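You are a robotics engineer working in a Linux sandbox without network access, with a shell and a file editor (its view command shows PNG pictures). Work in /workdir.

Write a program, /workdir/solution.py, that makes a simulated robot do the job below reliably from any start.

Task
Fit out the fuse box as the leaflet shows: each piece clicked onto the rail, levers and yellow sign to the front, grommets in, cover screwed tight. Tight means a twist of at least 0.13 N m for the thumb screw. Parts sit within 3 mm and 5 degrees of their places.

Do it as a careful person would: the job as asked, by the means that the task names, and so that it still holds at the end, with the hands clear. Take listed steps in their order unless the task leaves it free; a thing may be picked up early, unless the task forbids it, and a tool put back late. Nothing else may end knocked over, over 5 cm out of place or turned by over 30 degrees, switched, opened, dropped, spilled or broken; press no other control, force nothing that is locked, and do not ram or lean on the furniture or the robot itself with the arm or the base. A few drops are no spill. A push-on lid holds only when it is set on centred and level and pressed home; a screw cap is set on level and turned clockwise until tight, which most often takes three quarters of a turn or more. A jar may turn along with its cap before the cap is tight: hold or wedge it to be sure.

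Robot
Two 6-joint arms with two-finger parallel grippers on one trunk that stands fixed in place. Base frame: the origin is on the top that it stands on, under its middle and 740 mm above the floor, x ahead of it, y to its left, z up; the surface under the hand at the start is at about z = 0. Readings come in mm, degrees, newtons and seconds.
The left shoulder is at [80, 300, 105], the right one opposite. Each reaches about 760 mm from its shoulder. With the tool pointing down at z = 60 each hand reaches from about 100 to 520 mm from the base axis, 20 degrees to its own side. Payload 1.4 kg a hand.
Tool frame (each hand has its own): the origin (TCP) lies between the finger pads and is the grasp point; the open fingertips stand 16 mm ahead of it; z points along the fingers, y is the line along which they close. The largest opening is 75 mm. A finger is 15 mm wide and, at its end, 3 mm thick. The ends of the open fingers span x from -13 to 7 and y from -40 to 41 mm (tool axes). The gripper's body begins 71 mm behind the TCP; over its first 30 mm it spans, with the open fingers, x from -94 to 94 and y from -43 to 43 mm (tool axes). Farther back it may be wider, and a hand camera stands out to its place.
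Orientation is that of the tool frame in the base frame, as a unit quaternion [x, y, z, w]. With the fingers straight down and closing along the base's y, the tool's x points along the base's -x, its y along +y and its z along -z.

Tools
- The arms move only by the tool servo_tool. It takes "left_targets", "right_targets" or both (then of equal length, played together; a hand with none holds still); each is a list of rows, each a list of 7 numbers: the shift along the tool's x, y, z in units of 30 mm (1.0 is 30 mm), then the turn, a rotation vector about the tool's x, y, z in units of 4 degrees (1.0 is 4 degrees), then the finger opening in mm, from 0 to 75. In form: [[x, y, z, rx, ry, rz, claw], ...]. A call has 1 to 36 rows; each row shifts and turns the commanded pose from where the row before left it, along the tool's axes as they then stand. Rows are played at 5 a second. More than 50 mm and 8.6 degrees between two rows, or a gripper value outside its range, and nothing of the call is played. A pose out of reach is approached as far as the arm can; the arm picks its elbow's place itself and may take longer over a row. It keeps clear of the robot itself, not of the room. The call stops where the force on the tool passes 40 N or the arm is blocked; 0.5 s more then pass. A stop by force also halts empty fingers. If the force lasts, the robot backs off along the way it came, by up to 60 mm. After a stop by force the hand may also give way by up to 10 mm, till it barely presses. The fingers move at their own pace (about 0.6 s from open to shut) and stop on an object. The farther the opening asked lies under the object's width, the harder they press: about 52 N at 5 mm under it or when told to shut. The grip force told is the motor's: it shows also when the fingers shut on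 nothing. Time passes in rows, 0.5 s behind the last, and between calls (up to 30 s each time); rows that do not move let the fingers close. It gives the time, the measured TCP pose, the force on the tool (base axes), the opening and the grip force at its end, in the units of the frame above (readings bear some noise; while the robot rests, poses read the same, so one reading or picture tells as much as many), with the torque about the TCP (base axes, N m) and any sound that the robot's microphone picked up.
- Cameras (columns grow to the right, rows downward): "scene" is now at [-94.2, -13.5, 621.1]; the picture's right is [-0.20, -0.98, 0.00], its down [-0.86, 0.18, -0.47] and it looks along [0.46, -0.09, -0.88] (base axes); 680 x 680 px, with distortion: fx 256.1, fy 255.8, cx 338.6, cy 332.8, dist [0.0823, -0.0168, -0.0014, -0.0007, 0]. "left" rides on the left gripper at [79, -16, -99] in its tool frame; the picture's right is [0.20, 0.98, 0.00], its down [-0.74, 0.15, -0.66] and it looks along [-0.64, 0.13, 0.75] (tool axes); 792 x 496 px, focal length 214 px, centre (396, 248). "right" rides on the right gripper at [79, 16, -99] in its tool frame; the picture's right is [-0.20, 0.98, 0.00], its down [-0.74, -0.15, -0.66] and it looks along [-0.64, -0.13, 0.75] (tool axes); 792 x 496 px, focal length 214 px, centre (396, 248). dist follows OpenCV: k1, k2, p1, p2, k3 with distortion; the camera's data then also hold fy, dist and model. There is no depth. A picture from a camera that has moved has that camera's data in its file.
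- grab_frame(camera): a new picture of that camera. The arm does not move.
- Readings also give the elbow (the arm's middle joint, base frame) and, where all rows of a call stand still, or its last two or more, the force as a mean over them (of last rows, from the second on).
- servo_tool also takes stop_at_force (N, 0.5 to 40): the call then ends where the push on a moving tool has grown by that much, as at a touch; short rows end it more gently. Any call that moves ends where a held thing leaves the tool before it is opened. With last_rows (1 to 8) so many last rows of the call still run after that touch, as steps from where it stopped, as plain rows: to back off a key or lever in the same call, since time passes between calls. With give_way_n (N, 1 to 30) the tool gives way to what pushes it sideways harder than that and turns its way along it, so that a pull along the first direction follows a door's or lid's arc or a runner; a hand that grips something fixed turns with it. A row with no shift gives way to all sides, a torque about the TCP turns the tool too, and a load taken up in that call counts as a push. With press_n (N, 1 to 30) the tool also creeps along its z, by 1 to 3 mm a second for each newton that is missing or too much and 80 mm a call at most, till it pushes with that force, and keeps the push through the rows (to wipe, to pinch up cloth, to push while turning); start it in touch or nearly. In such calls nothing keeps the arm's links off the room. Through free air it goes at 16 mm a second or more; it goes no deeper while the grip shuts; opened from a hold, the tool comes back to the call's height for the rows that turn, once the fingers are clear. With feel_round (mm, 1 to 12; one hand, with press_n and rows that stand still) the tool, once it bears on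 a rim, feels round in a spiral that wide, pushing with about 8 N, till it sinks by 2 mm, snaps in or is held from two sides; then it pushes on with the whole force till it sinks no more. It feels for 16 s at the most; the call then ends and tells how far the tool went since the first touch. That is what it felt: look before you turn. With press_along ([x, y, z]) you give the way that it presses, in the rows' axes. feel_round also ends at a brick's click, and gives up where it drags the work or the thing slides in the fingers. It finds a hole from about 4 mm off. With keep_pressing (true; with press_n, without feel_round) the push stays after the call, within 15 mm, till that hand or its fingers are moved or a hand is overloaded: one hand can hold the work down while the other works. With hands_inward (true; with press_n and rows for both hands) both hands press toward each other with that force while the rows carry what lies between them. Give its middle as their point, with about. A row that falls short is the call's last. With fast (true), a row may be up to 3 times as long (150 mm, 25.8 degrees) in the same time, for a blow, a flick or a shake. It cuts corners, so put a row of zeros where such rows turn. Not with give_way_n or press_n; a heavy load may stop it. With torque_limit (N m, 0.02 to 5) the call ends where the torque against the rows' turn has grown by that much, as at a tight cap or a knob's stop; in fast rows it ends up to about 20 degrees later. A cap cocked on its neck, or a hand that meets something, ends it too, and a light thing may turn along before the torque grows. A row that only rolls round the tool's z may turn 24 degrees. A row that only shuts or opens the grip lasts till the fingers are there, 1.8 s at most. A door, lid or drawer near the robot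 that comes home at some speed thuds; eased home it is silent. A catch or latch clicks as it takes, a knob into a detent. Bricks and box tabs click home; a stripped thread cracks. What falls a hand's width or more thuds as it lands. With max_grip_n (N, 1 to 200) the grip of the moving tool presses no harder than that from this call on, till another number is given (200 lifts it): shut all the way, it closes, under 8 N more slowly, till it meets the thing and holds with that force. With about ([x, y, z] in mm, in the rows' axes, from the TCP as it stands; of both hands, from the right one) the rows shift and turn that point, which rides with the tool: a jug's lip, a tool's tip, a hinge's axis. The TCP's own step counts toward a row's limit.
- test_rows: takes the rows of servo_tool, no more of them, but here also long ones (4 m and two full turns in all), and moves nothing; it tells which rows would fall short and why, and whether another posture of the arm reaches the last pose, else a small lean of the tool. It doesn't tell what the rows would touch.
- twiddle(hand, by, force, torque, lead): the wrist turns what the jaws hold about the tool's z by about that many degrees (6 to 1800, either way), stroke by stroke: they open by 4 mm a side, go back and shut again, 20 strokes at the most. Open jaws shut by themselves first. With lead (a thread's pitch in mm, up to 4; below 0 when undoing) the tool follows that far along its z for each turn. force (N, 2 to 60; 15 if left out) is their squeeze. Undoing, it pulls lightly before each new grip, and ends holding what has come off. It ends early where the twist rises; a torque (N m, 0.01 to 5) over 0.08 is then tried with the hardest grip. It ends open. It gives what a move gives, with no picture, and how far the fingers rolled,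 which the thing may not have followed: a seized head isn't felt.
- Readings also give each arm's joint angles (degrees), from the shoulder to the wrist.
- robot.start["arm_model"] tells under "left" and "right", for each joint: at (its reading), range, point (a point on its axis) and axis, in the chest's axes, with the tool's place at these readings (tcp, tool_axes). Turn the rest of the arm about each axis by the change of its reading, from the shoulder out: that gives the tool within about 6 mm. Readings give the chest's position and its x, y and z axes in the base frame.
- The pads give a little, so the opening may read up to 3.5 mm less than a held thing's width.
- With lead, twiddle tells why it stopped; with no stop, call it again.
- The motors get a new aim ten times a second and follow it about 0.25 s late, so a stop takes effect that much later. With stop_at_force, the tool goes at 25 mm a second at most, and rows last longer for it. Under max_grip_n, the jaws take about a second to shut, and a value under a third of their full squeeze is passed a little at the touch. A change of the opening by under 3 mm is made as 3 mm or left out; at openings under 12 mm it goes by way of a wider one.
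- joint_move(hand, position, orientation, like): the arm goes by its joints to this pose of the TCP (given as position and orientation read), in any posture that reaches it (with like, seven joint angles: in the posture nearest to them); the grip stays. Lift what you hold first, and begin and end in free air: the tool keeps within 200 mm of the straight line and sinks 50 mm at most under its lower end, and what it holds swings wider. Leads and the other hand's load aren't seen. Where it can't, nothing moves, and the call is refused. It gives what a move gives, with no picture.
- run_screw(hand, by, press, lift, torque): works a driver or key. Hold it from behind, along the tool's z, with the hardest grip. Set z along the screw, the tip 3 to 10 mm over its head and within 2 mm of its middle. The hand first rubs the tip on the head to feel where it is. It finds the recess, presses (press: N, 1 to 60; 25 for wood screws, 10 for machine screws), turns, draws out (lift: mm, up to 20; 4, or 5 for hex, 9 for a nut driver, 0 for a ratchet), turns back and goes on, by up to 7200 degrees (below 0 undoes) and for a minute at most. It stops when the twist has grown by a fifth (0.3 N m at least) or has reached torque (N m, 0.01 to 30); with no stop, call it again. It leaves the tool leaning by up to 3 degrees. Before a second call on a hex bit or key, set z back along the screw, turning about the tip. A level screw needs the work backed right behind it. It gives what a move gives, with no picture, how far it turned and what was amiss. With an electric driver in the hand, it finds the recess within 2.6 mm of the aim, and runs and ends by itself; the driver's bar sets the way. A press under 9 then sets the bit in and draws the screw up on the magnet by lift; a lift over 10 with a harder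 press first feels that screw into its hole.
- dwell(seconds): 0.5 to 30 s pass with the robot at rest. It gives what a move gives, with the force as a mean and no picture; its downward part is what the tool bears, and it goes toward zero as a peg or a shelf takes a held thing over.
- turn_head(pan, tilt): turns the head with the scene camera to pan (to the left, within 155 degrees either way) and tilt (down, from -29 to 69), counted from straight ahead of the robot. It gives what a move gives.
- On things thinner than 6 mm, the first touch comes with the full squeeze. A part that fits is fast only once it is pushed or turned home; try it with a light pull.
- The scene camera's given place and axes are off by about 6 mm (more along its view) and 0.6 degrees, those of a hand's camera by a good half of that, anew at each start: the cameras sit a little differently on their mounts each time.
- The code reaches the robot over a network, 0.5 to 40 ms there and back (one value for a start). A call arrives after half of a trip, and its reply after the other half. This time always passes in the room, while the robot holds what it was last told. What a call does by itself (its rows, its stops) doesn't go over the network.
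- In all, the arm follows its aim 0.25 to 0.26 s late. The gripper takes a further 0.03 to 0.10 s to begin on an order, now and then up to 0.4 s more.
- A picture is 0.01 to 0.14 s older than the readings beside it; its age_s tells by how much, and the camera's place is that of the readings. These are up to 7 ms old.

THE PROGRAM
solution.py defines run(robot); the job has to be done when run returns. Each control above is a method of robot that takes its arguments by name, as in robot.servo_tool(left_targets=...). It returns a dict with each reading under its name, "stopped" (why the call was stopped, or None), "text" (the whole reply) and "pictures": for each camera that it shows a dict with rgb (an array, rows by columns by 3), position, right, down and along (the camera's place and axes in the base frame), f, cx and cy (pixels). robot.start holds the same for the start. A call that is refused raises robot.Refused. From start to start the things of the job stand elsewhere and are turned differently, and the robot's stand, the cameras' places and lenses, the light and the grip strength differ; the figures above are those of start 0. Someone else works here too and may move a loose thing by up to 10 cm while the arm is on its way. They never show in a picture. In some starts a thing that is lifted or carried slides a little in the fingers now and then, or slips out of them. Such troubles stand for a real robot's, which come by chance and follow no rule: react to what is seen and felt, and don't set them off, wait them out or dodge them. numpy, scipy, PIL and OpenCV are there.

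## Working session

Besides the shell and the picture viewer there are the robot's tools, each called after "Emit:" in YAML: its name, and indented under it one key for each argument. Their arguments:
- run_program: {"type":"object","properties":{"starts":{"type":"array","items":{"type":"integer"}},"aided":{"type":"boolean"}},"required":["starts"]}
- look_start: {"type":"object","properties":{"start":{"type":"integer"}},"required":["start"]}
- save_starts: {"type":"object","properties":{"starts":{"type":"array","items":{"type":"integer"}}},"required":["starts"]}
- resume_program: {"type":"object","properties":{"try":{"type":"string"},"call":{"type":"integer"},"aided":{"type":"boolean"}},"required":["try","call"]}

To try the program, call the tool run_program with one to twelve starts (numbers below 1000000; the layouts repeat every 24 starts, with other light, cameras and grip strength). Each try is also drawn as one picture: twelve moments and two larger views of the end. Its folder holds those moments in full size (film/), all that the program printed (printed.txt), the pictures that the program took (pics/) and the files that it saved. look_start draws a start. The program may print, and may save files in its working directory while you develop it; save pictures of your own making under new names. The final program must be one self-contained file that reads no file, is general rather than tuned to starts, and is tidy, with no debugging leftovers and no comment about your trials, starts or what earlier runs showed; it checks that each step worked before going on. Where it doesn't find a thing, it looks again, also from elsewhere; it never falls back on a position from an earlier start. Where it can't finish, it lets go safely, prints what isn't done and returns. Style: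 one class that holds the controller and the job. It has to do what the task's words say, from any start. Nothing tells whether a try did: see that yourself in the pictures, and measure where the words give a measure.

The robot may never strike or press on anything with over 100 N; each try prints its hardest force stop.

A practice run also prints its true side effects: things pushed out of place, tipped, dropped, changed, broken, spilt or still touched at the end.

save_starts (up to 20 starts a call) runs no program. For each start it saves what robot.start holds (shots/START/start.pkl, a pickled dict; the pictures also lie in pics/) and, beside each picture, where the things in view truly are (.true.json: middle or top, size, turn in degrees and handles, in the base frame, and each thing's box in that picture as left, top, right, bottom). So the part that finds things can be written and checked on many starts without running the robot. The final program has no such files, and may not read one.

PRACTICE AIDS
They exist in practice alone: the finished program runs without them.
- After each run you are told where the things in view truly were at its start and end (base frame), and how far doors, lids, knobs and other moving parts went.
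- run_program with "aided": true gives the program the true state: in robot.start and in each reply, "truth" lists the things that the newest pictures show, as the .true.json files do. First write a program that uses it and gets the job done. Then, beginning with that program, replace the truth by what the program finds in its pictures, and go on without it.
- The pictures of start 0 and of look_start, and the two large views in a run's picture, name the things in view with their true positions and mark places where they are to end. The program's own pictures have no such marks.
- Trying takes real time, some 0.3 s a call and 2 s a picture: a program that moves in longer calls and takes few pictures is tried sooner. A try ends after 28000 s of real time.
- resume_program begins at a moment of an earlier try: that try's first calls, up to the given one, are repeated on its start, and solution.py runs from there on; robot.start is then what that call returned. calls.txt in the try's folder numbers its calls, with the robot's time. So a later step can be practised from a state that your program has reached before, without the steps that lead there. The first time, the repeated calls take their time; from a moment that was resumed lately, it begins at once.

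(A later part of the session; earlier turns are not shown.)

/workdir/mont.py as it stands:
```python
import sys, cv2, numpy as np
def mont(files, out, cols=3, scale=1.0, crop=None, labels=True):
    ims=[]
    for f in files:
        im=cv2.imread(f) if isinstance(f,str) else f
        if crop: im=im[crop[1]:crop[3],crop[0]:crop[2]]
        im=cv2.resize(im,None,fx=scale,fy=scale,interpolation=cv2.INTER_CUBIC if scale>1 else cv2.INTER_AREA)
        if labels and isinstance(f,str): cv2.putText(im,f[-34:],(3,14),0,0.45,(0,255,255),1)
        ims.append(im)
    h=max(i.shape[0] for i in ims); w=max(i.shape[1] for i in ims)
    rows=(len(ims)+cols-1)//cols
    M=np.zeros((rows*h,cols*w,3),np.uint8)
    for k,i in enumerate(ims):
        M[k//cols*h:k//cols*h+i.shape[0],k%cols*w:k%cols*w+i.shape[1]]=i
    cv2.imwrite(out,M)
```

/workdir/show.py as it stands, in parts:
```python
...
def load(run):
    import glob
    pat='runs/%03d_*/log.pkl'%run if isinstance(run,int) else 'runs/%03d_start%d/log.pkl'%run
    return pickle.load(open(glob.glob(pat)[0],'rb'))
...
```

Emit:
run_program:
  starts: [336,338,340,341,351,352,353,354,358,359]

```text
start 336: the program ran to its end; ended at 2486 s after 1341 calls; force stops 0; side effects: none; picture: runs/067_start336/film.png
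truly, at the start (base frame, mm): cable grommet middle [707.0, -506.0, 13.0], turned 84.0 degrees; cable grommet middle [775.0, -383.0, 13.0], turned -67.0 degrees; fuse box cover middle [595.0, -380.0, 10.0], turned 44.0 degrees; isolator middle [401.0, -7.0, 18.0], turned 101.0 degrees; trip switch middle [-28.0, 146.0, 18.0], turned -162.0 degrees; cooker trip middle [272.0, -15.0, 35.0], turned 126.0 degrees; ring trip middle [320.0, -329.0, 9.0], turned 114.0 degrees; heater trip middle [236.0, 154.0, 9.0], turned 107.0 degrees; shed trip middle [142.0, -222.0, 9.0], turned 122.0 degrees; lighting trip middle [152.0, 57.0, 9.0], turned -59.0 degrees; lighting trip middle [76.0, -99.0, 9.0], turned 63.0 degrees; blanking piece middle [311.0, 66.0, 9.0], turned 72.0 degrees; thumb screw middle [624.0, -525.0, 19.0], turned -45.0 degrees; thumb screw middle [663.0, -564.0, 19.0], turned -45.0 degrees; leaflet middle [552.0, 57.0, 133.0], turned -45.0 degrees
truly, at the end (base frame, mm): cable grommet middle [388.0, -93.0, 56.0], turned 135.0 degrees; cable grommet middle [472.0, -178.0, 56.0], turned -45.0 degrees; fuse box cover middle [378.0, -188.0, 80.0], turned -45.0 degrees; isolator middle [436.0, -245.0, 55.0], turned -45.0 degrees; trip switch middle [410.0, -219.0, 55.0], turned -45.0 degrees; cooker trip middle [391.0, -200.0, 55.0], turned -45.0 degrees; ring trip middle [378.0, -187.0, 55.0], turned -45.0 degrees; heater trip middle [366.0, -175.0, 55.0], turned -45.0 degrees; shed trip middle [353.0, -162.0, 55.0], turned -45.0 degrees; lighting trip middle [327.0, -136.0, 55.0], turned -45.0 degrees; lighting trip middle [340.0, -149.0, 55.0], turned -45.0 degrees; blanking piece middle [315.0, -124.0, 51.0], turned -45.0 degrees; thumb screw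 middle [285.0, -94.0, 79.0], turned 70.0 degrees
Trying again: the yellow trip switch was out of reach.
Trying again: the orange cooker trip slipped out.
Trying again: the hand is held up.
Trying again: the black shed trip is not where it was.
Trying again: the black shed trip slipped out.
Trying again: the blanking piece does not click in.
The fuse box is fitted out.

start 338: the program ran to its end; ended at 2046 s after 1042 calls; force stops 0; side effects: none; picture: runs/067_start338/film.png
truly, at the start (base frame, mm): cable grommet middle [331.0, -112.0, 13.0], turned 63.0 degrees; cable grommet middle [280.0, -120.0, 13.0], turned -117.0 degrees; fuse box cover middle [349.0, 54.0, 10.0], turned -3.0 degrees; isolator middle [306.0, 580.0, 18.0], turned 180.0 degrees; trip switch middle [268.0, 853.0, 18.0], turned -97.0 degrees; cooker trip middle [65.0, 717.0, 9.0], turned 69.0 degrees; ring trip middle [60.0, 514.0, 9.0], turned 118.0 degrees; heater trip middle [347.0, 802.0, 9.0], turned 150.0 degrees; shed trip middle [201.0, 675.0, 9.0], turned 154.0 degrees; lighting trip middle [473.0, 777.0, 9.0], turned 104.0 degrees; lighting trip middle [449.0, 663.0, 9.0], turned -131.0 degrees; blanking piece middle [312.0, 669.0, 31.0], turned -115.0 degrees; thumb screw middle [220.0, -63.0, 19.0], turned -90.0 degrees; thumb screw middle [220.0, -117.0, 19.0], turned -90.0 degrees; leaflet middle [490.0, 384.0, 133.0], turned -88.0 degrees
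truly, at the end (base frame, mm): cable grommet middle [358.0, 410.0, 56.0], turned 90.0 degrees; fuse box cover middle [285.0, 351.0, 80.0], turned -90.0 degrees; isolator middle [285.0, 269.0, 55.0], turned -90.0 degrees; trip switch middle [285.0, 305.0, 55.0], turned -90.0 degrees; cooker trip middle [285.0, 332.0, 55.0], turned -90.0 degrees; ring trip middle [285.0, 350.0, 55.0], turned -90.0 degrees; heater trip middle [285.0, 368.0, 55.0], turned -90.0 degrees; thumb screw middle [285.0, 218.0, 78.0], turned -9.0 degrees; leaflet middle [490.0, 384.0, 133.0], turned -88.0 degrees
Trying again: the blue heater trip slipped out.
The fuse box is fitted out.

start 340: the program ran to its end; ended at 1783 s after 921 calls; force stops 0; side effects: none; picture: runs/067_start340/film.png
truly, at the start (base frame, mm): cable grommet middle [317.0, -79.0, 13.0], turned -64.0 degrees; cable grommet middle [376.0, -119.0, 13.0], turned -58.0 degrees; fuse box cover middle [236.0, 59.0, 10.0], turned 7.0 degrees; isolator middle [536.0, 690.0, 18.0], turned -35.0 degrees; trip switch middle [0.0, 601.0, 18.0], turned 74.0 degrees; cooker trip middle [348.0, 870.0, 9.0], turned -3.0 degrees; ring trip middle [120.0, 750.0, 9.0], turned -165.0 degrees; heater trip middle [396.0, 550.0, 35.0], turned 74.0 degrees; shed trip middle [248.0, 665.0, 9.0], turned -151.0 degrees; lighting trip middle [385.0, 683.0, 9.0], turned -58.0 degrees; lighting trip middle [422.0, 457.0, 9.0], turned 25.0 degrees; blanking piece middle [236.0, 811.0, 31.0], turned 17.0 degrees; thumb screw middle [220.0, -63.0, 19.0], turned -90.0 degrees; thumb screw middle [220.0, -117.0, 19.0], turned -90.0 degrees; leaflet middle [579.0, 400.0, 133.0], turned -90.0 degrees
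truly, at the end (base frame, mm): cable grommet middle [358.0, 290.0, 56.0], turned -90.0 degrees; fuse box cover middle [285.0, 349.0, 80.0], turned -90.0 degrees; isolator middle [285.0, 269.0, 55.0], turned -90.0 degrees; trip switch middle [285.0, 305.0, 55.0], turned -90.0 degrees; cooker trip middle [285.0, 332.0, 55.0], turned -90.0 degrees; ring trip middle [285.0, 350.0, 55.0], turned -90.0 degrees; thumb screw middle [285.0, 218.0, 79.0], turned 152.0 degrees
Trying again: the orange cooker trip is out of reach.
The fuse box is fitted out.

start 341: the program ran to its end; ended at 2255 s after 1196 calls; force stops 0; side effects: none; picture: runs/067_start341/film.png
truly, at the start (base frame, mm): cable grommet middle [199.0, -675.0, 13.0], turned -82.0 degrees; cable grommet middle [325.0, -784.0, 13.0], turned -21.0 degrees; fuse box cover middle [386.0, -635.0, 10.0], turned 3.0 degrees; isolator middle [410.0, -367.0, 18.0], turned -177.0 degrees; trip switch middle [409.0, -265.0, 18.0], turned 0.0 degrees; cooker trip middle [114.0, -154.0, 9.0], turned -136.0 degrees; ring trip middle [439.0, 133.0, 9.0], turned 40.0 degrees; heater trip middle [216.0, 141.0, 9.0], turned 74.0 degrees; shed trip middle [288.0, -83.0, 9.0], turned 124.0 degrees; lighting trip middle [322.0, 170.0, 9.0], turned 170.0 degrees; lighting trip middle [119.0, 9.0, 9.0], turned -80.0 degrees; blanking piece middle [435.0, -40.0, 9.0], turned 113.0 degrees; thumb screw middle [220.0, -763.0, 19.0], turned -90.0 degrees; thumb screw middle [220.0, -817.0, 19.0], turned -90.0 degrees; leaflet middle [568.0, -314.0, 133.0], turned -92.0 degrees
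truly, at the end (base frame, mm): fuse box cover middle [285.0, -350.0, 80.0], turned -90.0 degrees; isolator middle [285.0, -431.0, 55.0], turned -90.0 degrees; trip switch middle [285.0, -395.0, 55.0], turned -90.0 degrees; ring trip middle [285.0, -350.0, 55.0], turned -90.0 degrees; lighting trip middle [285.0, -278.0, 55.0], turned -90.0 degrees; lighting trip middle [285.0, -296.0, 55.0], turned -90.0 degrees; blanking piece middle [285.0, -260.0, 51.0], turned -90.0 degrees; thumb screw middle [285.0, -482.0, 78.0], turned 48.0 degrees; thumb screw middle [285.0, -218.0, 78.0], turned -80.0 degrees
Trying again: the yellow trip switch is not where it was.
Trying again: the yellow trip switch slipped out.
Trying again: the black shed trip slipped out.
Trying again: the screw does not find its thread.
Trying again: the thumb screw did not stay as it was set down.
The fuse box is fitted out.

start 351: the program ran to its end; ended at 2023 s after 1071 calls; force stops 0; side effects: none; picture: runs/067_start351/film.png
truly, at the start (base frame, mm): cable grommet middle [431.0, -66.0, 13.0], turned -68.0 degrees; cable grommet middle [374.0, -112.0, 13.0], turned -123.0 degrees; fuse box cover middle [225.0, 88.0, 10.0], turned 1.0 degrees; isolator middle [423.0, 537.0, 18.0], turned 1.0 degrees; trip switch middle [143.0, 471.0, 18.0], turned -172.0 degrees; cooker trip middle [458.0, 648.0, 9.0], turned -2.0 degrees; ring trip middle [424.0, 349.0, 9.0], turned 64.0 degrees; heater trip middle [99.0, 824.0, 9.0], turned -72.0 degrees; shed trip middle [312.0, 582.0, 9.0], turned 92.0 degrees; lighting trip middle [136.0, 691.0, 9.0], turned 149.0 degrees; lighting trip middle [252.0, 678.0, 9.0], turned 4.0 degrees; blanking piece middle [350.0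, 772.0, 9.0], turned -98.0 degrees; thumb screw middle [220.0, -63.0, 19.0], turned -90.0 degrees; thumb screw middle [248.0, -100.0, 10.0], turned -46.0 degrees; leaflet middle [584.0, 374.0, 133.0], turned -91.0 degrees
truly, at the end (base frame, mm): fuse box cover middle [285.0, 350.0, 80.0], turned -90.0 degrees; isolator middle [285.0, 269.0, 55.0], turned -90.0 degrees; trip switch middle [285.0, 305.0, 55.0], turned -90.0 degrees; cooker trip middle [285.0, 332.0, 55.0], turned -90.0 degrees; ring trip middle [285.0, 350.0, 55.0], turned -90.0 degrees; heater trip middle [285.0, 368.0, 55.0], turned -90.0 degrees; shed trip middle [285.0, 386.0, 55.0], turned -90.0 degrees; lighting trip middle [285.0, 422.0, 55.0], turned -90.0 degrees; lighting trip middle [285.0, 404.0, 55.0], turned -90.0 degrees; thumb screw middle [285.0, 482.0, 79.0], turned 15.0 degrees; thumb screw middle [285.0, 218.0, 79.0], turned -173.0 degrees
Trying again: the red isolator is not where it was.
Trying again: the purple ring trip slipped out.
Trying again: the blue heater trip slipped out.
Trying again: the hand is held up.
Trying again: the black shed trip slipped out.
Trying again: the hand is held up.
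Trying again: the hand is held up.
The fuse box is fitted out.

start 352: the program ran to its end; ended at 1946 s after 979 calls; force stops 2, the hardest at 46 N; side effects: none; picture: runs/067_start352/film.png
truly, at the start (base frame, mm): cable grommet middle [415.0, -105.0, 13.0], turned 7.0 degrees; cable grommet middle [360.0, -122.0, 13.0], turned -107.0 degrees; fuse box cover middle [393.0, 51.0, 10.0], turned -2.0 degrees; isolator middle [294.0, 665.0, 18.0], turned 100.0 degrees; trip switch middle [264.0, 568.0, 18.0], turned -94.0 degrees; cooker trip middle [67.0, 689.0, 9.0], turned -179.0 degrees; ring trip middle [79.0, 477.0, 9.0], turned 18.0 degrees; heater trip middle [536.0, 692.0, 9.0], turned 126.0 degrees; shed trip middle [396.0, 430.0, 35.0], turned 154.0 degrees; lighting trip middle [316.0, 897.0, 9.0], turned 148.0 degrees; lighting trip middle [413.0, 628.0, 9.0], turned -97.0 degrees; blanking piece middle [409.0, 757.0, 9.0], turned -45.0 degrees; thumb screw middle [220.0, -63.0, 19.0], turned -90.0 degrees; thumb screw middle [220.0, -117.0, 19.0], turned -90.0 degrees; leaflet middle [585.0, 384.0, 133.0], turned -91.0 degrees
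truly, at the end (base frame, mm): fuse box cover middle [285.0, 350.0, 80.0], turned -90.0 degrees; isolator middle [285.0, 269.0, 55.0], turned -90.0 degrees; trip switch middle [285.0, 305.0, 55.0], turned -90.0 degrees; cooker trip middle [285.0, 332.0, 55.0], turned -90.0 degrees; ring trip middle [285.0, 350.0, 55.0], turned -90.0 degrees; heater trip middle [285.0, 368.0, 55.0], turned -90.0 degrees; shed trip middle [285.0, 386.0, 55.0], turned -90.0 degrees; lighting trip middle [285.0, 422.0, 55.0], turned -90.0 degrees; lighting trip middle [285.0, 404.0, 55.0], turned -90.0 degrees; blanking piece middle [285.0, 440.0, 51.0], turned -90.0 degrees; thumb screw middle [285.0, 482.0, 79.0], turned 16.0 degrees; thumb screw middle [285.0, 218.0, 79.0], turned -101.0 degrees
Trying again: the hand is held up.
The fuse box is fitted out.

start 353: the program ran to its end; ended at 1725 s after 894 calls; force stops 0; side effects: none; picture: runs/067_start353/film.png
truly, at the start (base frame, mm): cable grommet middle [273.0, -167.0, 13.0], turned -105.0 degrees; cable grommet middle [229.0, -116.0, 13.0], turned 58.0 degrees; fuse box cover middle [285.0, 9.0, 10.0], turned -1.0 degrees; isolator middle [279.0, 566.0, 18.0], turned 81.0 degrees; trip switch middle [189.0, 522.0, 35.0], turned -12.0 degrees; cooker trip middle [213.0, 667.0, 9.0], turned -176.0 degrees; ring trip middle [55.0, 488.0, 9.0], turned -166.0 degrees; heater trip middle [67.0, 607.0, 9.0], turned -13.0 degrees; shed trip middle [469.0, 605.0, 9.0], turned 75.0 degrees; lighting trip middle [59.0, 758.0, 9.0], turned 110.0 degrees; lighting trip middle [445.0, 770.0, 9.0], turned 6.0 degrees; blanking piece middle [265.0, 776.0, 9.0], turned -68.0 degrees; thumb screw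 middle [170.0, -113.0, 19.0], turned -90.0 degrees; thumb screw middle [170.0, -167.0, 19.0], turned -90.0 degrees; leaflet middle [530.0, 331.0, 133.0], turned -92.0 degrees
truly, at the end (base frame, mm): fuse box cover middle [234.0, 300.0, 80.0], turned -90.0 degrees; isolator middle [235.0, 219.0, 55.0], turned -90.0 degrees; trip switch middle [235.0, 255.0, 55.0], turned -90.0 degrees; cooker trip middle [235.0, 282.0, 55.0], turned -90.0 degrees; ring trip middle [235.0, 300.0, 55.0], turned -90.0 degrees; heater trip middle [235.0, 318.0, 55.0], turned -90.0 degrees; shed trip middle [235.0, 336.0, 55.0], turned -90.0 degrees; blanking piece middle [235.0, 390.0, 51.0], turned -90.0 degrees; thumb screw middle [235.0, 168.0, 79.0], turned -45.0 degrees
Trying again: the purple ring trip is not where it was.
Trying again: the green lighting trip is not where it was.
Trying again: the green lighting trip is not where it was.
The fuse box is fitted out.

start 354: the program ran to its end; ended at 1835 s after 983 calls; force stops 0; side effects: none; picture: runs/067_start354/film.png
truly, at the start (base frame, mm): cable grommet middle [292.0, -102.0, 13.0], turned -127.0 degrees; cable grommet middle [372.0, -99.0, 13.0], turned 90.0 degrees; fuse box cover middle [264.0, 87.0, 10.0], turned 0.0 degrees; isolator middle [409.0, 826.0, 18.0], turned 125.0 degrees; trip switch middle [319.0, 631.0, 18.0], turned 21.0 degrees; cooker trip middle [-1.0, 438.0, 9.0], turned 43.0 degrees; ring trip middle [154.0, 828.0, 9.0], turned -97.0 degrees; heater trip middle [412.0, 506.0, 9.0], turned 7.0 degrees; shed trip middle [123.0, 445.0, 9.0], turned -142.0 degrees; lighting trip middle [138.0, 623.0, 9.0], turned 34.0 degrees; lighting trip middle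 [442.0, 684.0, 9.0], turned -5.0 degrees; blanking piece middle [197.0, 751.0, 31.0], turned -75.0 degrees; thumb screw middle [301.0, -31.0, 10.0], turned 14.0 degrees; thumb screw middle [220.0, -117.0, 19.0], turned -90.0 degrees; leaflet middle [577.0, 413.0, 133.0], turned -89.0 degrees
truly, at the end (base frame, mm): cable grommet middle [359.0, 410.0, 56.0], turned 90.0 degrees; cable grommet middle [359.0, 290.0, 56.0], turned 90.0 degrees; fuse box cover middle [285.0, 349.0, 80.0], turned -90.0 degrees; isolator middle [285.0, 269.0, 55.0], turned -90.0 degrees; trip switch middle [285.0, 305.0, 55.0], turned -90.0 degrees; cooker trip middle [285.0, 332.0, 55.0], turned -90.0 degrees; ring trip middle [285.0, 350.0, 55.0], turned -90.0 degrees; heater trip middle [285.0, 368.0, 55.0], turned -90.0 degrees; shed trip middle [285.0, 386.0, 55.0], turned -90.0 degrees; lighting trip middle [285.0, 404.0, 55.0], turned -90.0 degrees; lighting trip middle [285.0, 422.0, 55.0], turned -90.0 degrees; blanking piece middle [285.0, 440.0, 51.0], turned -90.0 degrees; thumb screw middle [285.0, 218.0, 79.0], turned -121.0 degrees; thumb screw middle [285.0, 482.0, 79.0], turned 179.0 degrees
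Trying again: the orange cooker trip did not stay as it was set down.
Trying again: the black shed trip did not stay as it was set down.
Trying again: the green lighting trip is not where it was.
The fuse box is fitted out.

start 358: the program ran to its end; ended at 1867 s after 993 calls; force stops 0; side effects: none; picture: runs/067_start358/film.png
truly, at the start (base frame, mm): cable grommet middle [273.0, -63.0, 13.0], turned -89.0 degrees; cable grommet middle [400.0, -130.0, 13.0], turned 173.0 degrees; fuse box cover middle [258.0, 64.0, 10.0], turned 8.0 degrees; isolator middle [327.0, 592.0, 18.0], turned -141.0 degrees; trip switch middle [482.0, 672.0, 18.0], turned -78.0 degrees; cooker trip middle [76.0, 467.0, 9.0], turned 180.0 degrees; ring trip middle [231.0, 781.0, 9.0], turned -116.0 degrees; heater trip middle [515.0, 788.0, 9.0], turned -146.0 degrees; shed trip middle [365.0, 773.0, 9.0], turned -4.0 degrees; lighting trip middle [238.0, 653.0, 9.0], turned 162.0 degrees; lighting trip middle [11.0, 602.0, 9.0], turned 135.0 degrees; blanking piece middle [352.0, 897.0, 9.0], turned 47.0 degrees; thumb screw middle [220.0, -63.0, 19.0], turned -90.0 degrees; thumb screw middle [220.0, -117.0, 19.0], turned -90.0 degrees; leaflet middle [568.0, 396.0, 133.0], turned -89.0 degrees
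truly, at the end (base frame, mm): fuse box cover middle [286.0, 351.0, 80.0], turned -90.0 degrees; isolator middle [285.0, 269.0, 55.0], turned -90.0 degrees; trip switch middle [285.0, 305.0, 55.0], turned -90.0 degrees; cooker trip middle [285.0, 332.0, 55.0], turned -90.0 degrees; ring trip middle [285.0, 350.0, 55.0], turned -90.0 degrees; heater trip middle [285.0, 368.0, 55.0], turned -90.0 degrees; shed trip middle [285.0, 386.0, 55.0], turned -90.0 degrees; lighting trip middle [285.0, 404.0, 55.0], turned -90.0 degrees; lighting trip middle [285.0, 422.0, 55.0], turned -90.0 degrees; blanking piece middle [285.0, 440.0, 51.0], turned -90.0 degrees; thumb screw middle [285.0, 482.0, 79.0], turned -133.0 degrees; thumb screw middle [285.0, 218.0, 79.0], turned -105.0 degrees
Trying again: the cable grommet is not where it was.
Trying again: the blanking piece had to be pushed.
The fuse box is fitted out.

start 359: the program ran to its end; ended at 1776 s after 934 calls; force stops 0; side effects: none; picture: runs/067_start359/film.png
truly, at the start (base frame, mm): cable grommet middle [329.0, -54.0, 13.0], turned -100.0 degrees; cable grommet middle [424.0, -95.0, 13.0], turned -80.0 degrees; fuse box cover middle [334.0, 84.0, 10.0], turned 4.0 degrees; isolator middle [330.0, 613.0, 18.0], turned 8.0 degrees; trip switch middle [134.0, 655.0, 18.0], turned -66.0 degrees; cooker trip middle [141.0, 501.0, 35.0], turned 101.0 degrees; ring trip middle [440.0, 674.0, 9.0], turned -87.0 degrees; heater trip middle [429.0, 566.0, 9.0], turned -8.0 degrees; shed trip middle [126.0, 763.0, 9.0], turned 175.0 degrees; lighting trip middle [246.0, 801.0, 9.0], turned 70.0 degrees; lighting trip middle [239.0, 588.0, 9.0], turned -3.0 degrees; blanking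 piece middle [397.0, 781.0, 9.0], turned 88.0 degrees; thumb screw middle [220.0, -63.0, 19.0], turned -90.0 degrees; thumb screw middle [243.0, -136.0, 10.0], turned 24.0 degrees; leaflet middle [579.0, 400.0, 133.0], turned -90.0 degrees
truly, at the end (base frame, mm): cable grommet middle [359.0, 410.0, 56.0], turned 90.0 degrees; cable grommet middle [358.0, 290.0, 56.0], turned 90.0 degrees; fuse box cover middle [285.0, 349.0, 80.0], turned -90.0 degrees; isolator middle [285.0, 269.0, 55.0], turned -90.0 degrees; trip switch middle [285.0, 305.0, 55.0], turned -90.0 degrees; cooker trip middle [285.0, 332.0, 55.0], turned -90.0 degrees; ring trip middle [285.0, 350.0, 55.0], turned -90.0 degrees; heater trip middle [285.0, 368.0, 55.0], turned -90.0 degrees; shed trip middle [285.0, 386.0, 55.0], turned -90.0 degrees; lighting trip middle [285.0, 422.0, 55.0], turned -90.0 degrees; lighting trip middle [285.0, 404.0, 55.0], turned -90.0 degrees; blanking piece middle [285.0, 440.0, 51.0], turned -90.0 degrees; thumb screw middle [285.0, 218.0, 78.0], turned -135.0 degrees
Trying again: the yellow trip switch is not where it was.
The fuse box is fitted out.
```

```bash
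cd /workdir && python - <<'EOF'
import cv2,glob,os,numpy as np
from mont import mont
S=[336,338,340,341,351,352,353,354,358,359]
ims=[]
for s in S:
    P=sorted(glob.glob('runs/067_start%d/pics/*.png'%s),key=lambda p:int(os.path.basename(p).split('_')[0]))
    im=cv2.imread(P[-1]); cv2.putText(im,str(s),(5,25),0,.9,(0,255,255),2); ims.append(im)
mont(ims,'v/a.png',3,.75)
ims=[]
for s in S:
    im=cv2.imread(sorted(glob.glob('runs/067_start%d/film/*.png'%s))[-1]); print(im.shape,end=' '); cv2.putText(im,str(s),(5,25),0,.9,(0,255,255),2); ims.append(im)
mont(ims,'v/b.png',4,.7)
EOF
```

```text
(400, 640, 3) (400, 640, 3) (400, 640, 3) (400, 640, 3) (400, 640, 3) (400, 640, 3) (400, 640, 3) (400, 640, 3) (400, 640, 3) (400, 640, 3) 
```

View /workdir/v/a.png

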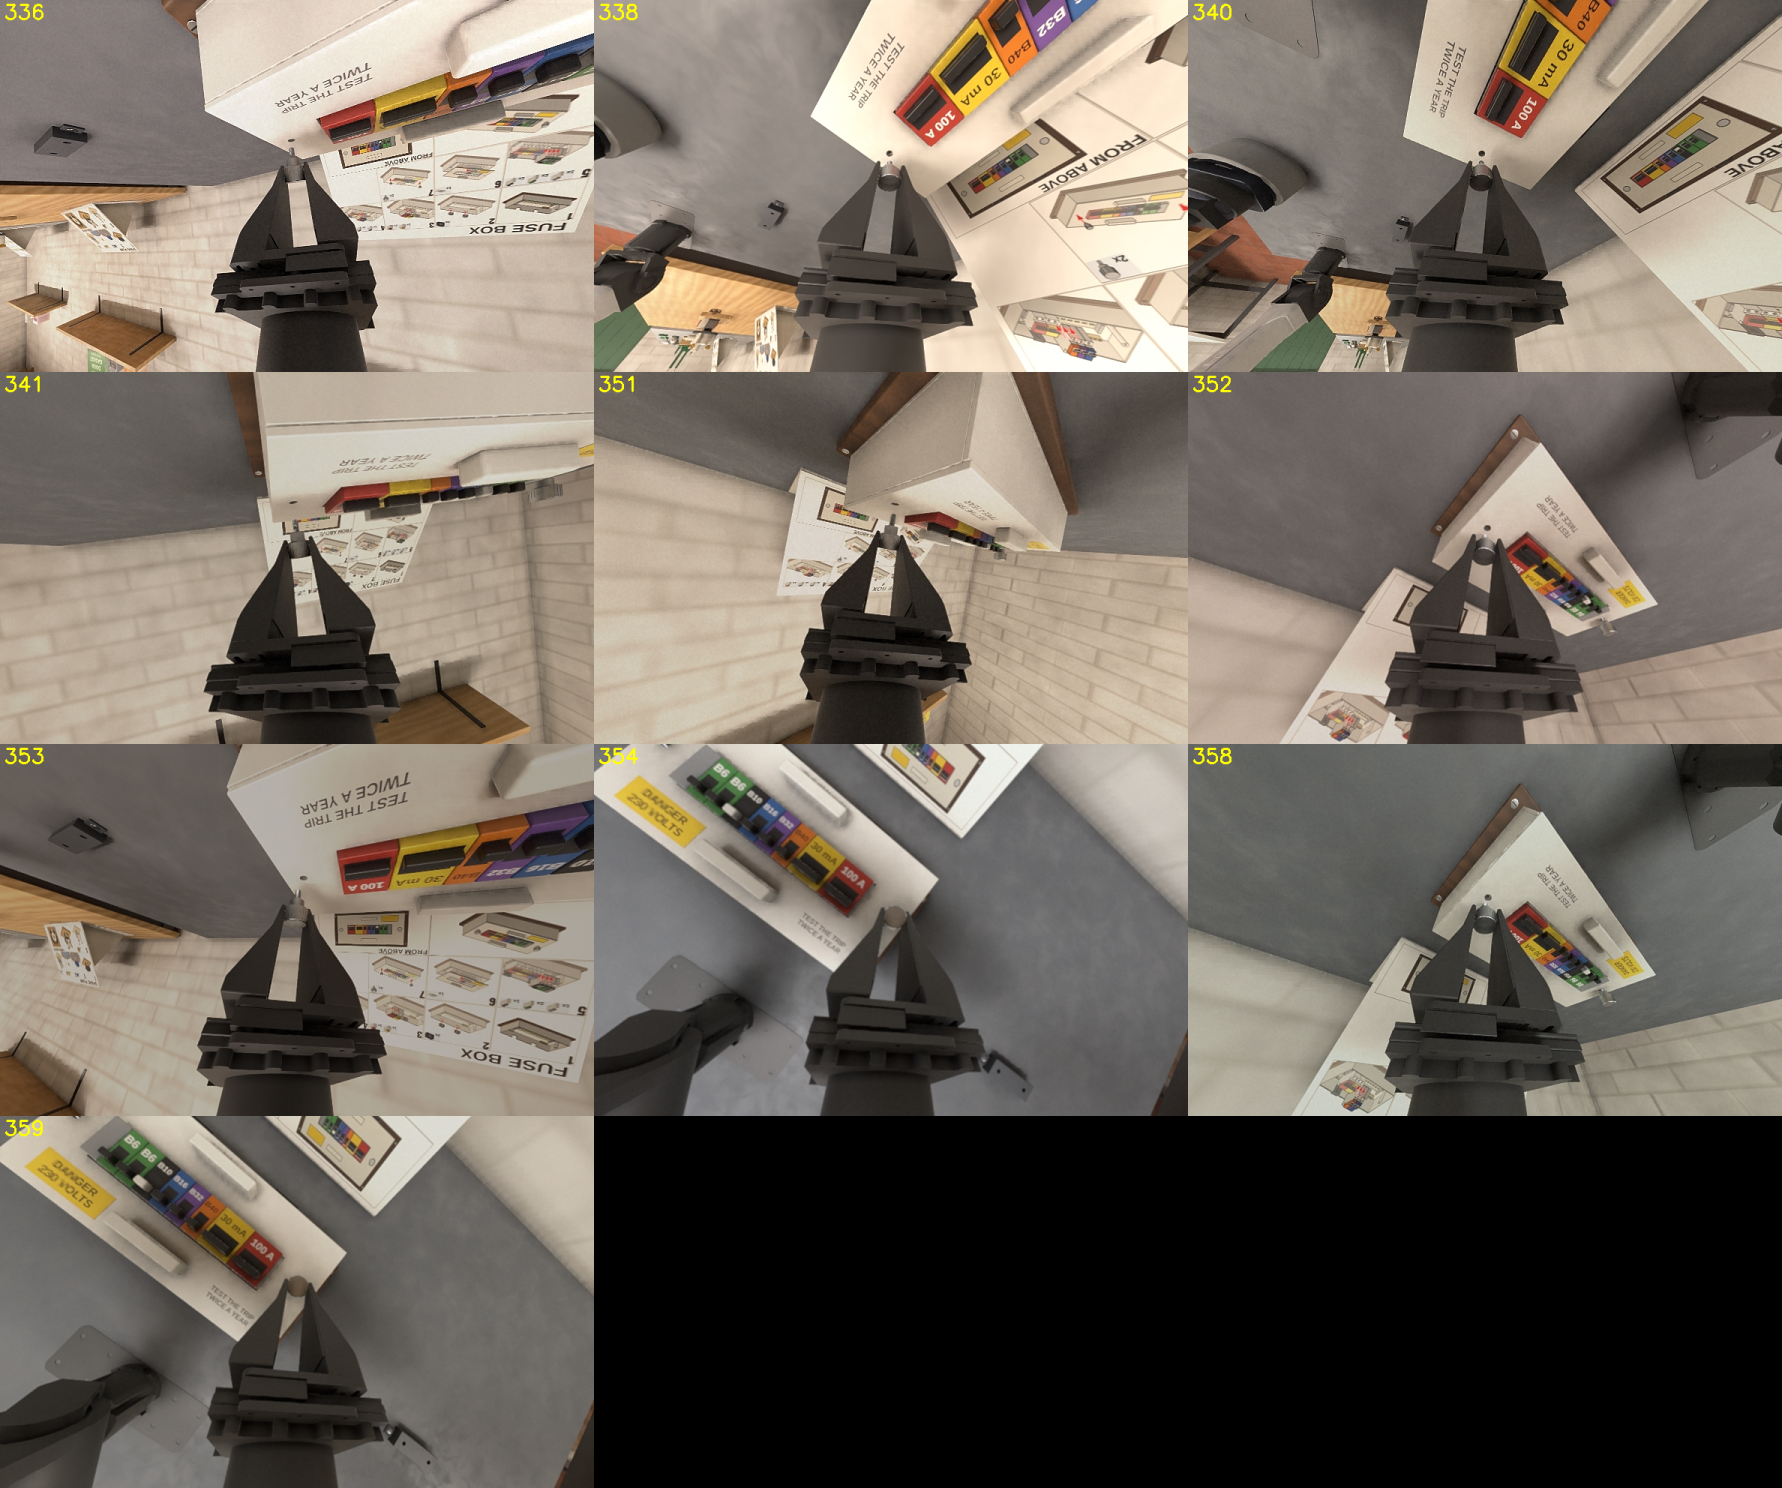

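View /workdir/v/b.png

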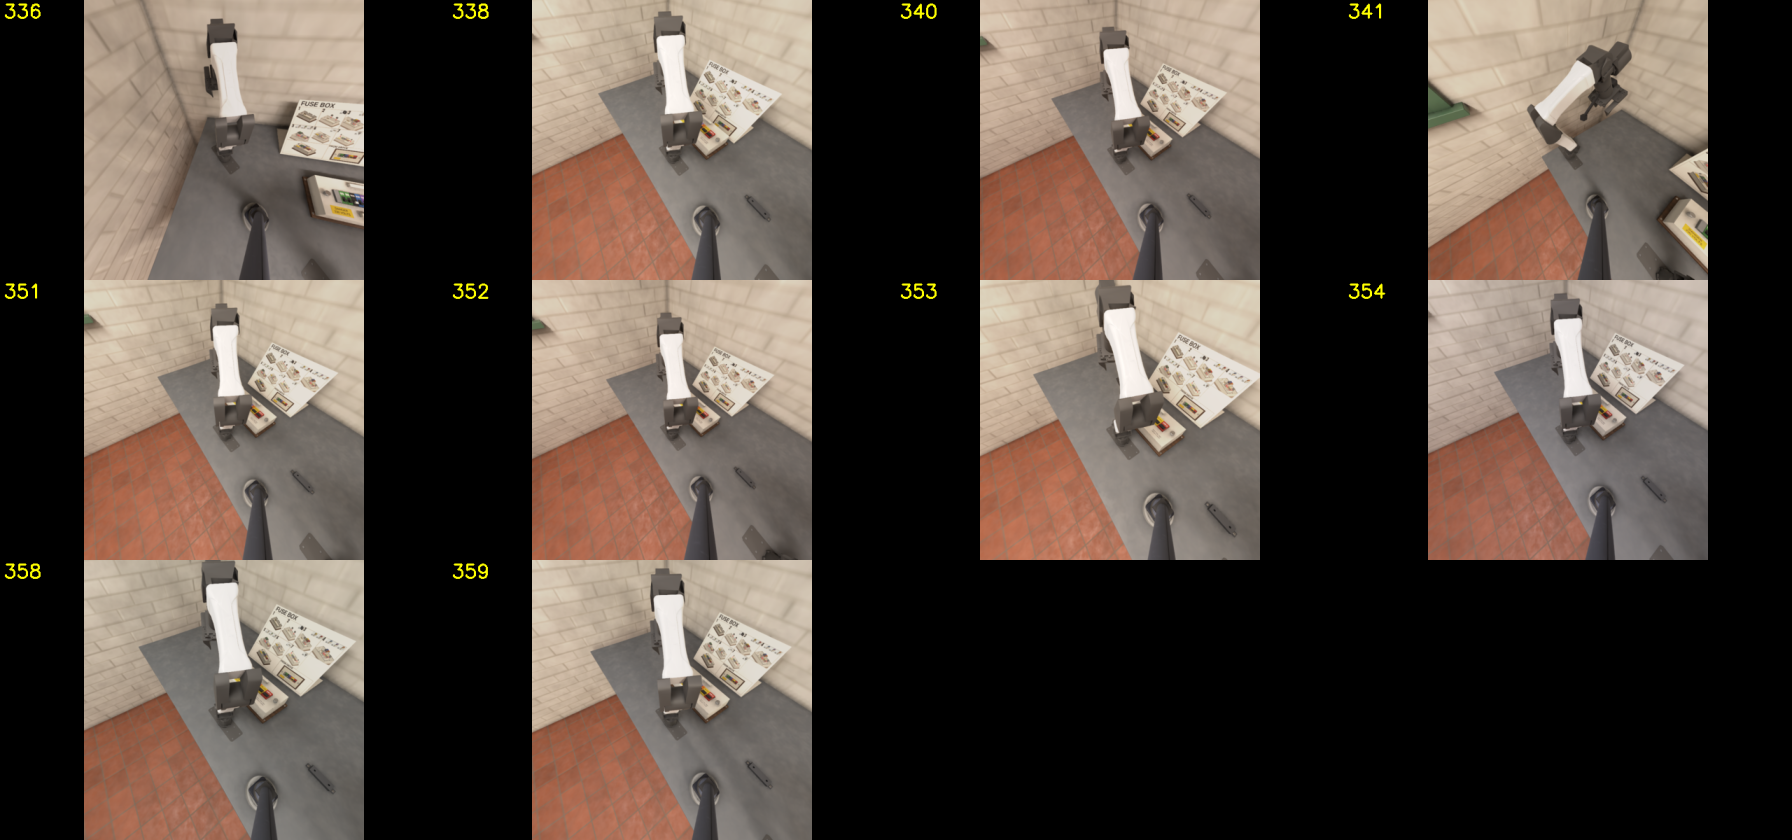

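```bash
cd /workdir && python - <<'EOF'
import cv2,glob,os,json,numpy as np
from mont import mont
import sys; sys.path.insert(0,'.')
S={336:(378,-188,-45),338:(285,350,-90),340:(285,350,-90),341:(285,-350,-90),351:(285,350,-90),352:(285,350,-90),353:(235,300,-90),354:(285,350,-90),358:(285,350,-90),359:(285,350,-90)}
def proj(d,P):
    l=(P-np.array(d['position']))@np.array([d['right'],d['down'],d['along']]).T
    return l[:,:2]/np.maximum(l[:,2:],1e-3)*d['f']+(d['cx'],d['cy']),l[:,2]
A=[];B=[]
for s,(x,y,a) in S.items():
    c,n=np.cos(np.radians(a)),np.sin(np.radians(a)); R=np.array([[c,-n,0],[n,c,0],[0,0,1]]); W=lambda p:np.array(p,float)@R.T+(x,y,0)
    P=sorted(glob.glob('runs/067_start%d/pics/*t.png'%s),key=lambda p:int(os.path.basename(p).split('_')[0]))
    def free(d,pts):
        u,z=proj(d,pts); return ((z>30)&(u[:,0]>10)&(u[:,0]<782)&(u[:,1]>10)&(u[:,1]<np.where(abs(u[:,0]-396)<170,250,440))).all(),u
    for L,pts,k0,k1 in ((A,W([(-60,73,56),(60,73,56)]),.45,.93),(B,W([(-90,0,70),(-30,0,70),(20,0,70)]),.8,1)):
        best=None
        for p in P[int(len(P)*k0):int(len(P)*k1)+1]:
            d=json.load(open(p[:-4]+'.json')); ok,u=free(d,pts)
            if ok: best=p,u
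        if best is None: im=np.zeros((300,440,3),'u1')
        else:
            p,u=best; im=cv2.imread(p); m=u.mean(0); h=max(np.ptp(u[:,0])/2*1.15+40,np.ptp(u[:,1])/2*1.47+50,90); k=220/h
            im=cv2.warpAffine(im,np.array([[k,0,220-k*m[0]],[0,k,150-k*m[1]]]),(440,300),flags=cv2.INTER_CUBIC)
            cv2.putText(im,'%d %s/%s'%(s,os.path.basename(p)[:4],os.path.basename(P[-1])[:4]),(5,20),0,.6,(0,255,255),2)
        L.append(im)
mont(A,'v/a.png',4,1); mont(B,'v/b.png',4,1)
EOF
```

```text
(no output)
```

View /workdir/v/a.png

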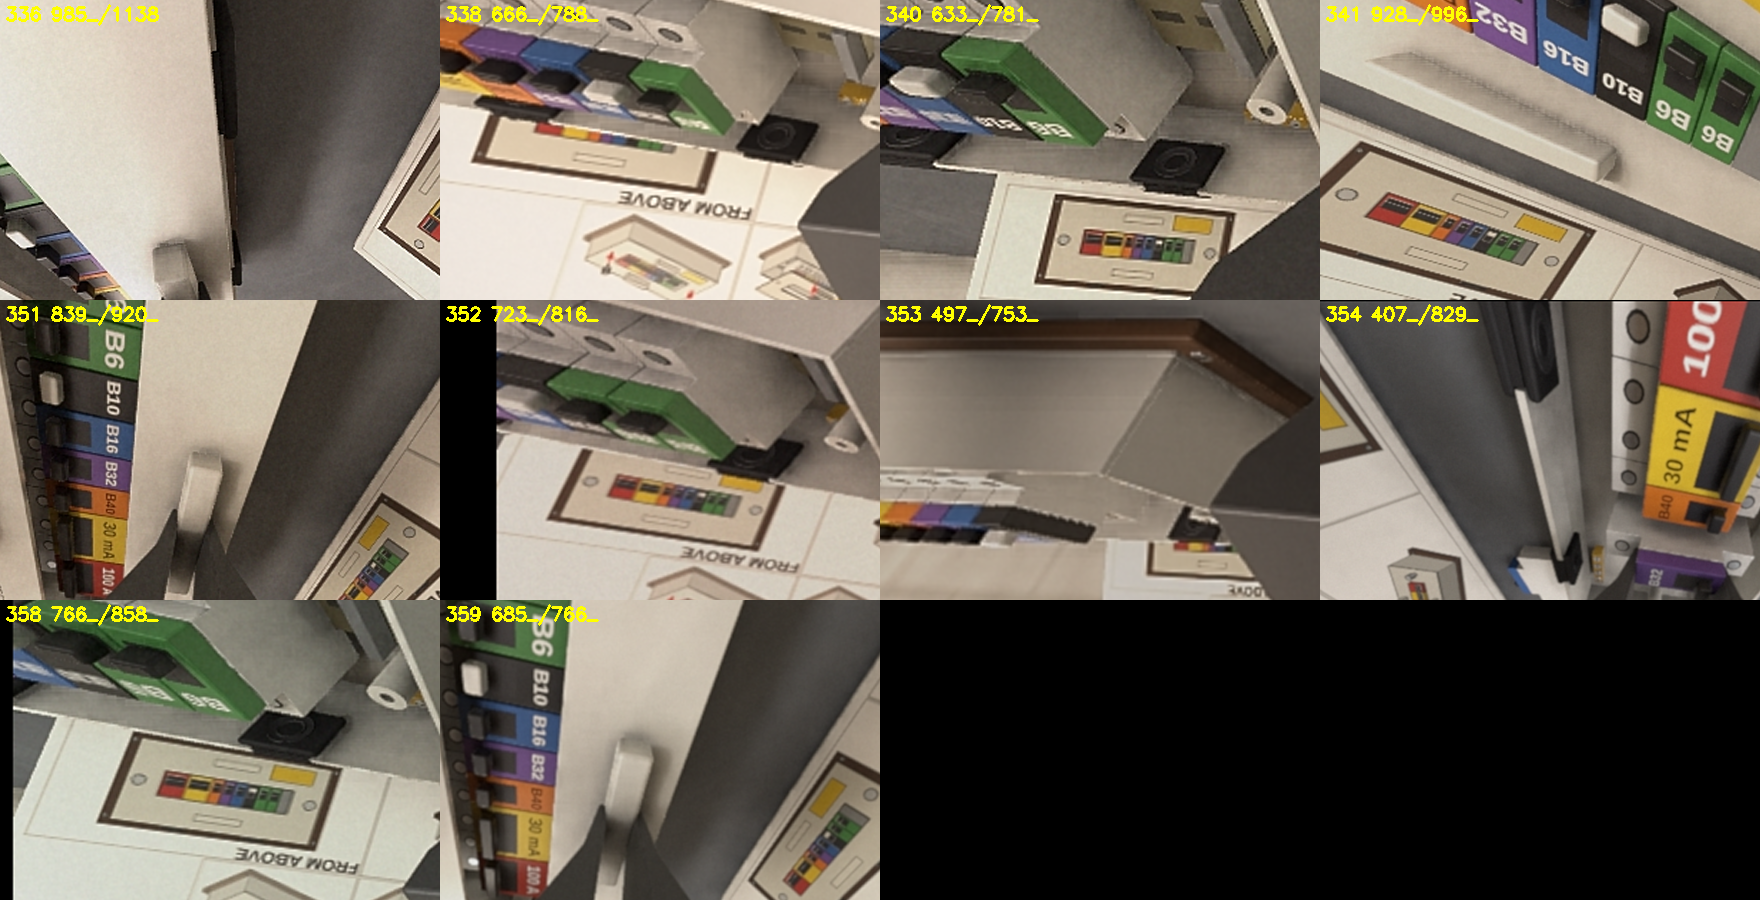

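View /workdir/v/b.png

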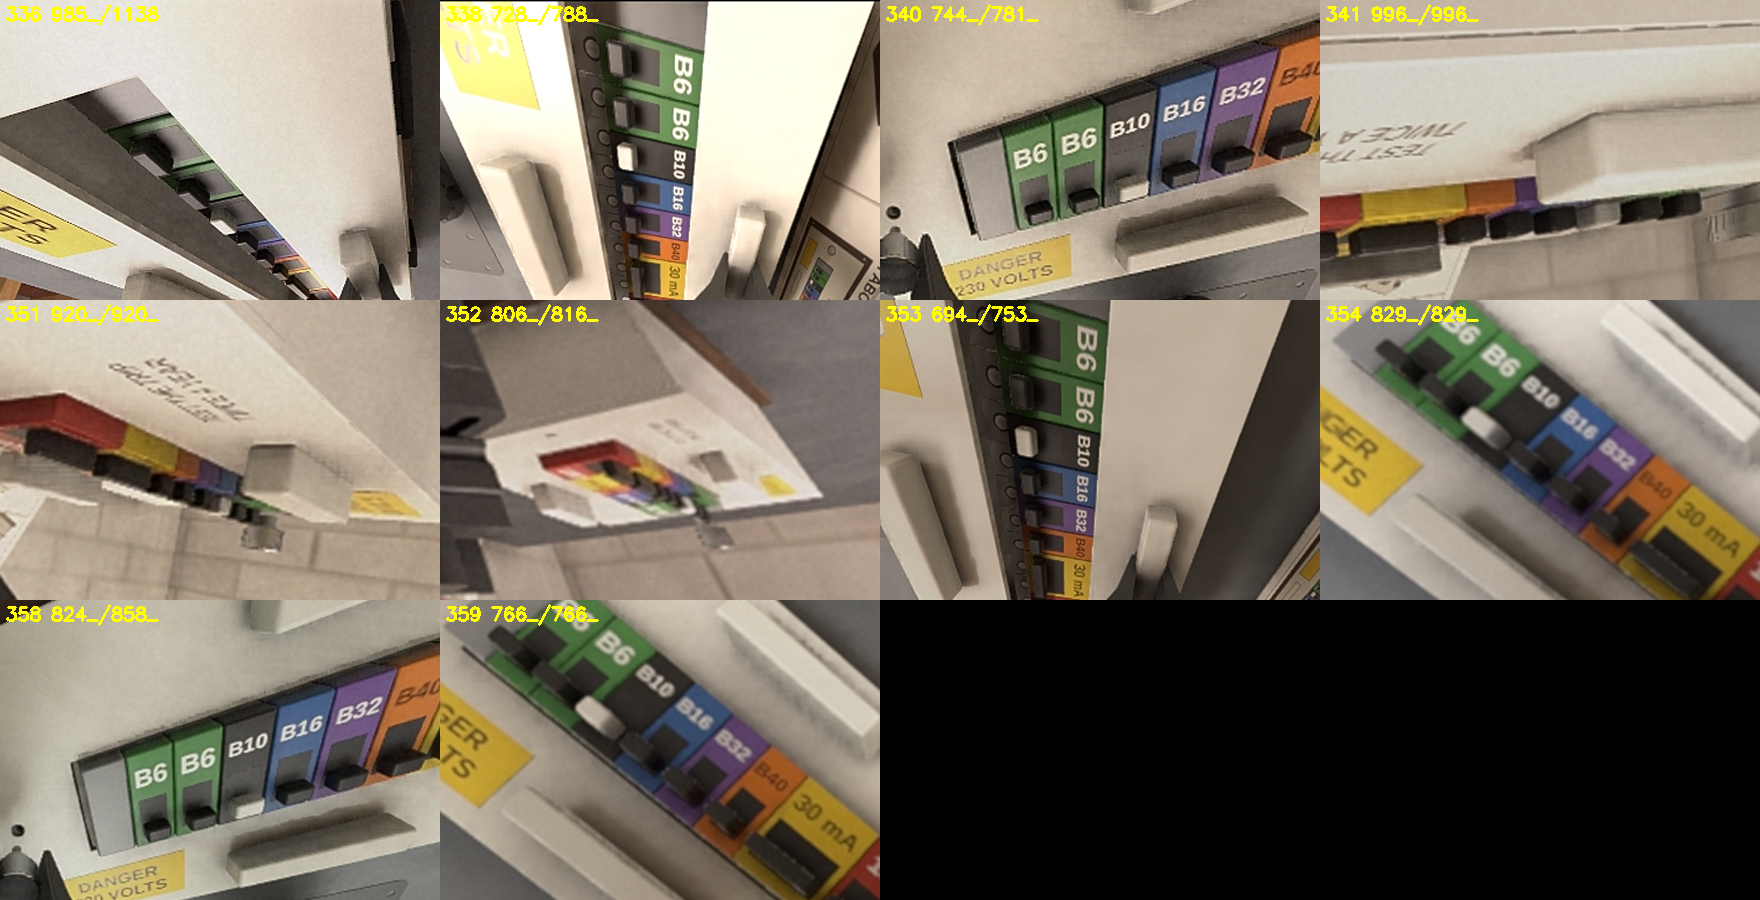

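```bash
cd /workdir && python - <<'EOF'
import cv2,glob,os,json,numpy as np
from mont import mont
S={341:(285,-350,-90),351:(285,350,-90),352:(285,350,-90),353:(235,300,-90),358:(285,350,-90)}
def proj(d,P):
    l=(P-np.array(d['position']))@np.array([d['right'],d['down'],d['along']]).T
    return l[:,:2]/np.maximum(l[:,2:],1e-3)*d['f']+(d['cx'],d['cy']),l[:,2]
A=[]
for s,(x,y,a) in S.items():
    c,n=np.cos(np.radians(a)),np.sin(np.radians(a)); R=np.array([[c,-n,0],[n,c,0],[0,0,1]]); W=lambda p:np.array(p,float)@R.T+(x,y,0)
    P=sorted(glob.glob('runs/067_start%d/pics/*t.png'%s),key=lambda p:int(os.path.basename(p).split('_')[0]))
    for gx in (-60,60):
        C=[]
        for p in P[int(len(P)*.33):int(len(P)*.8)]:
            d=json.load(open(p[:-4]+'.json')); u,z=proj(d,W([(gx,73,56)])); u=u[0]; e=np.array(d['position'])-W([(gx,73,56)])[0]
            if z[0]>30 and 30<u[0]<762 and 30<u[1]<(240 if abs(u[0]-396)<170 else 440) and e[2]>50: C.append((np.linalg.norm(e),p,u,z[0]))
        C.sort(key=lambda c:c[0])
        for _,p,m,z in C[:2]:
            k=110/(45*214/z); im=cv2.warpAffine(cv2.imread(p),np.array([[k,0,150-k*m[0]],[0,k,130-k*m[1]]]),(300,260),flags=cv2.INTER_CUBIC)
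            cv2.putText(im,'%d %d %s'%(s,gx,os.path.basename(p)[:4]),(5,20),0,.6,(0,255,255),2); A.append(im)
mont(A,'v/a.png',4,1)
EOF
```

```text
(no output)
```

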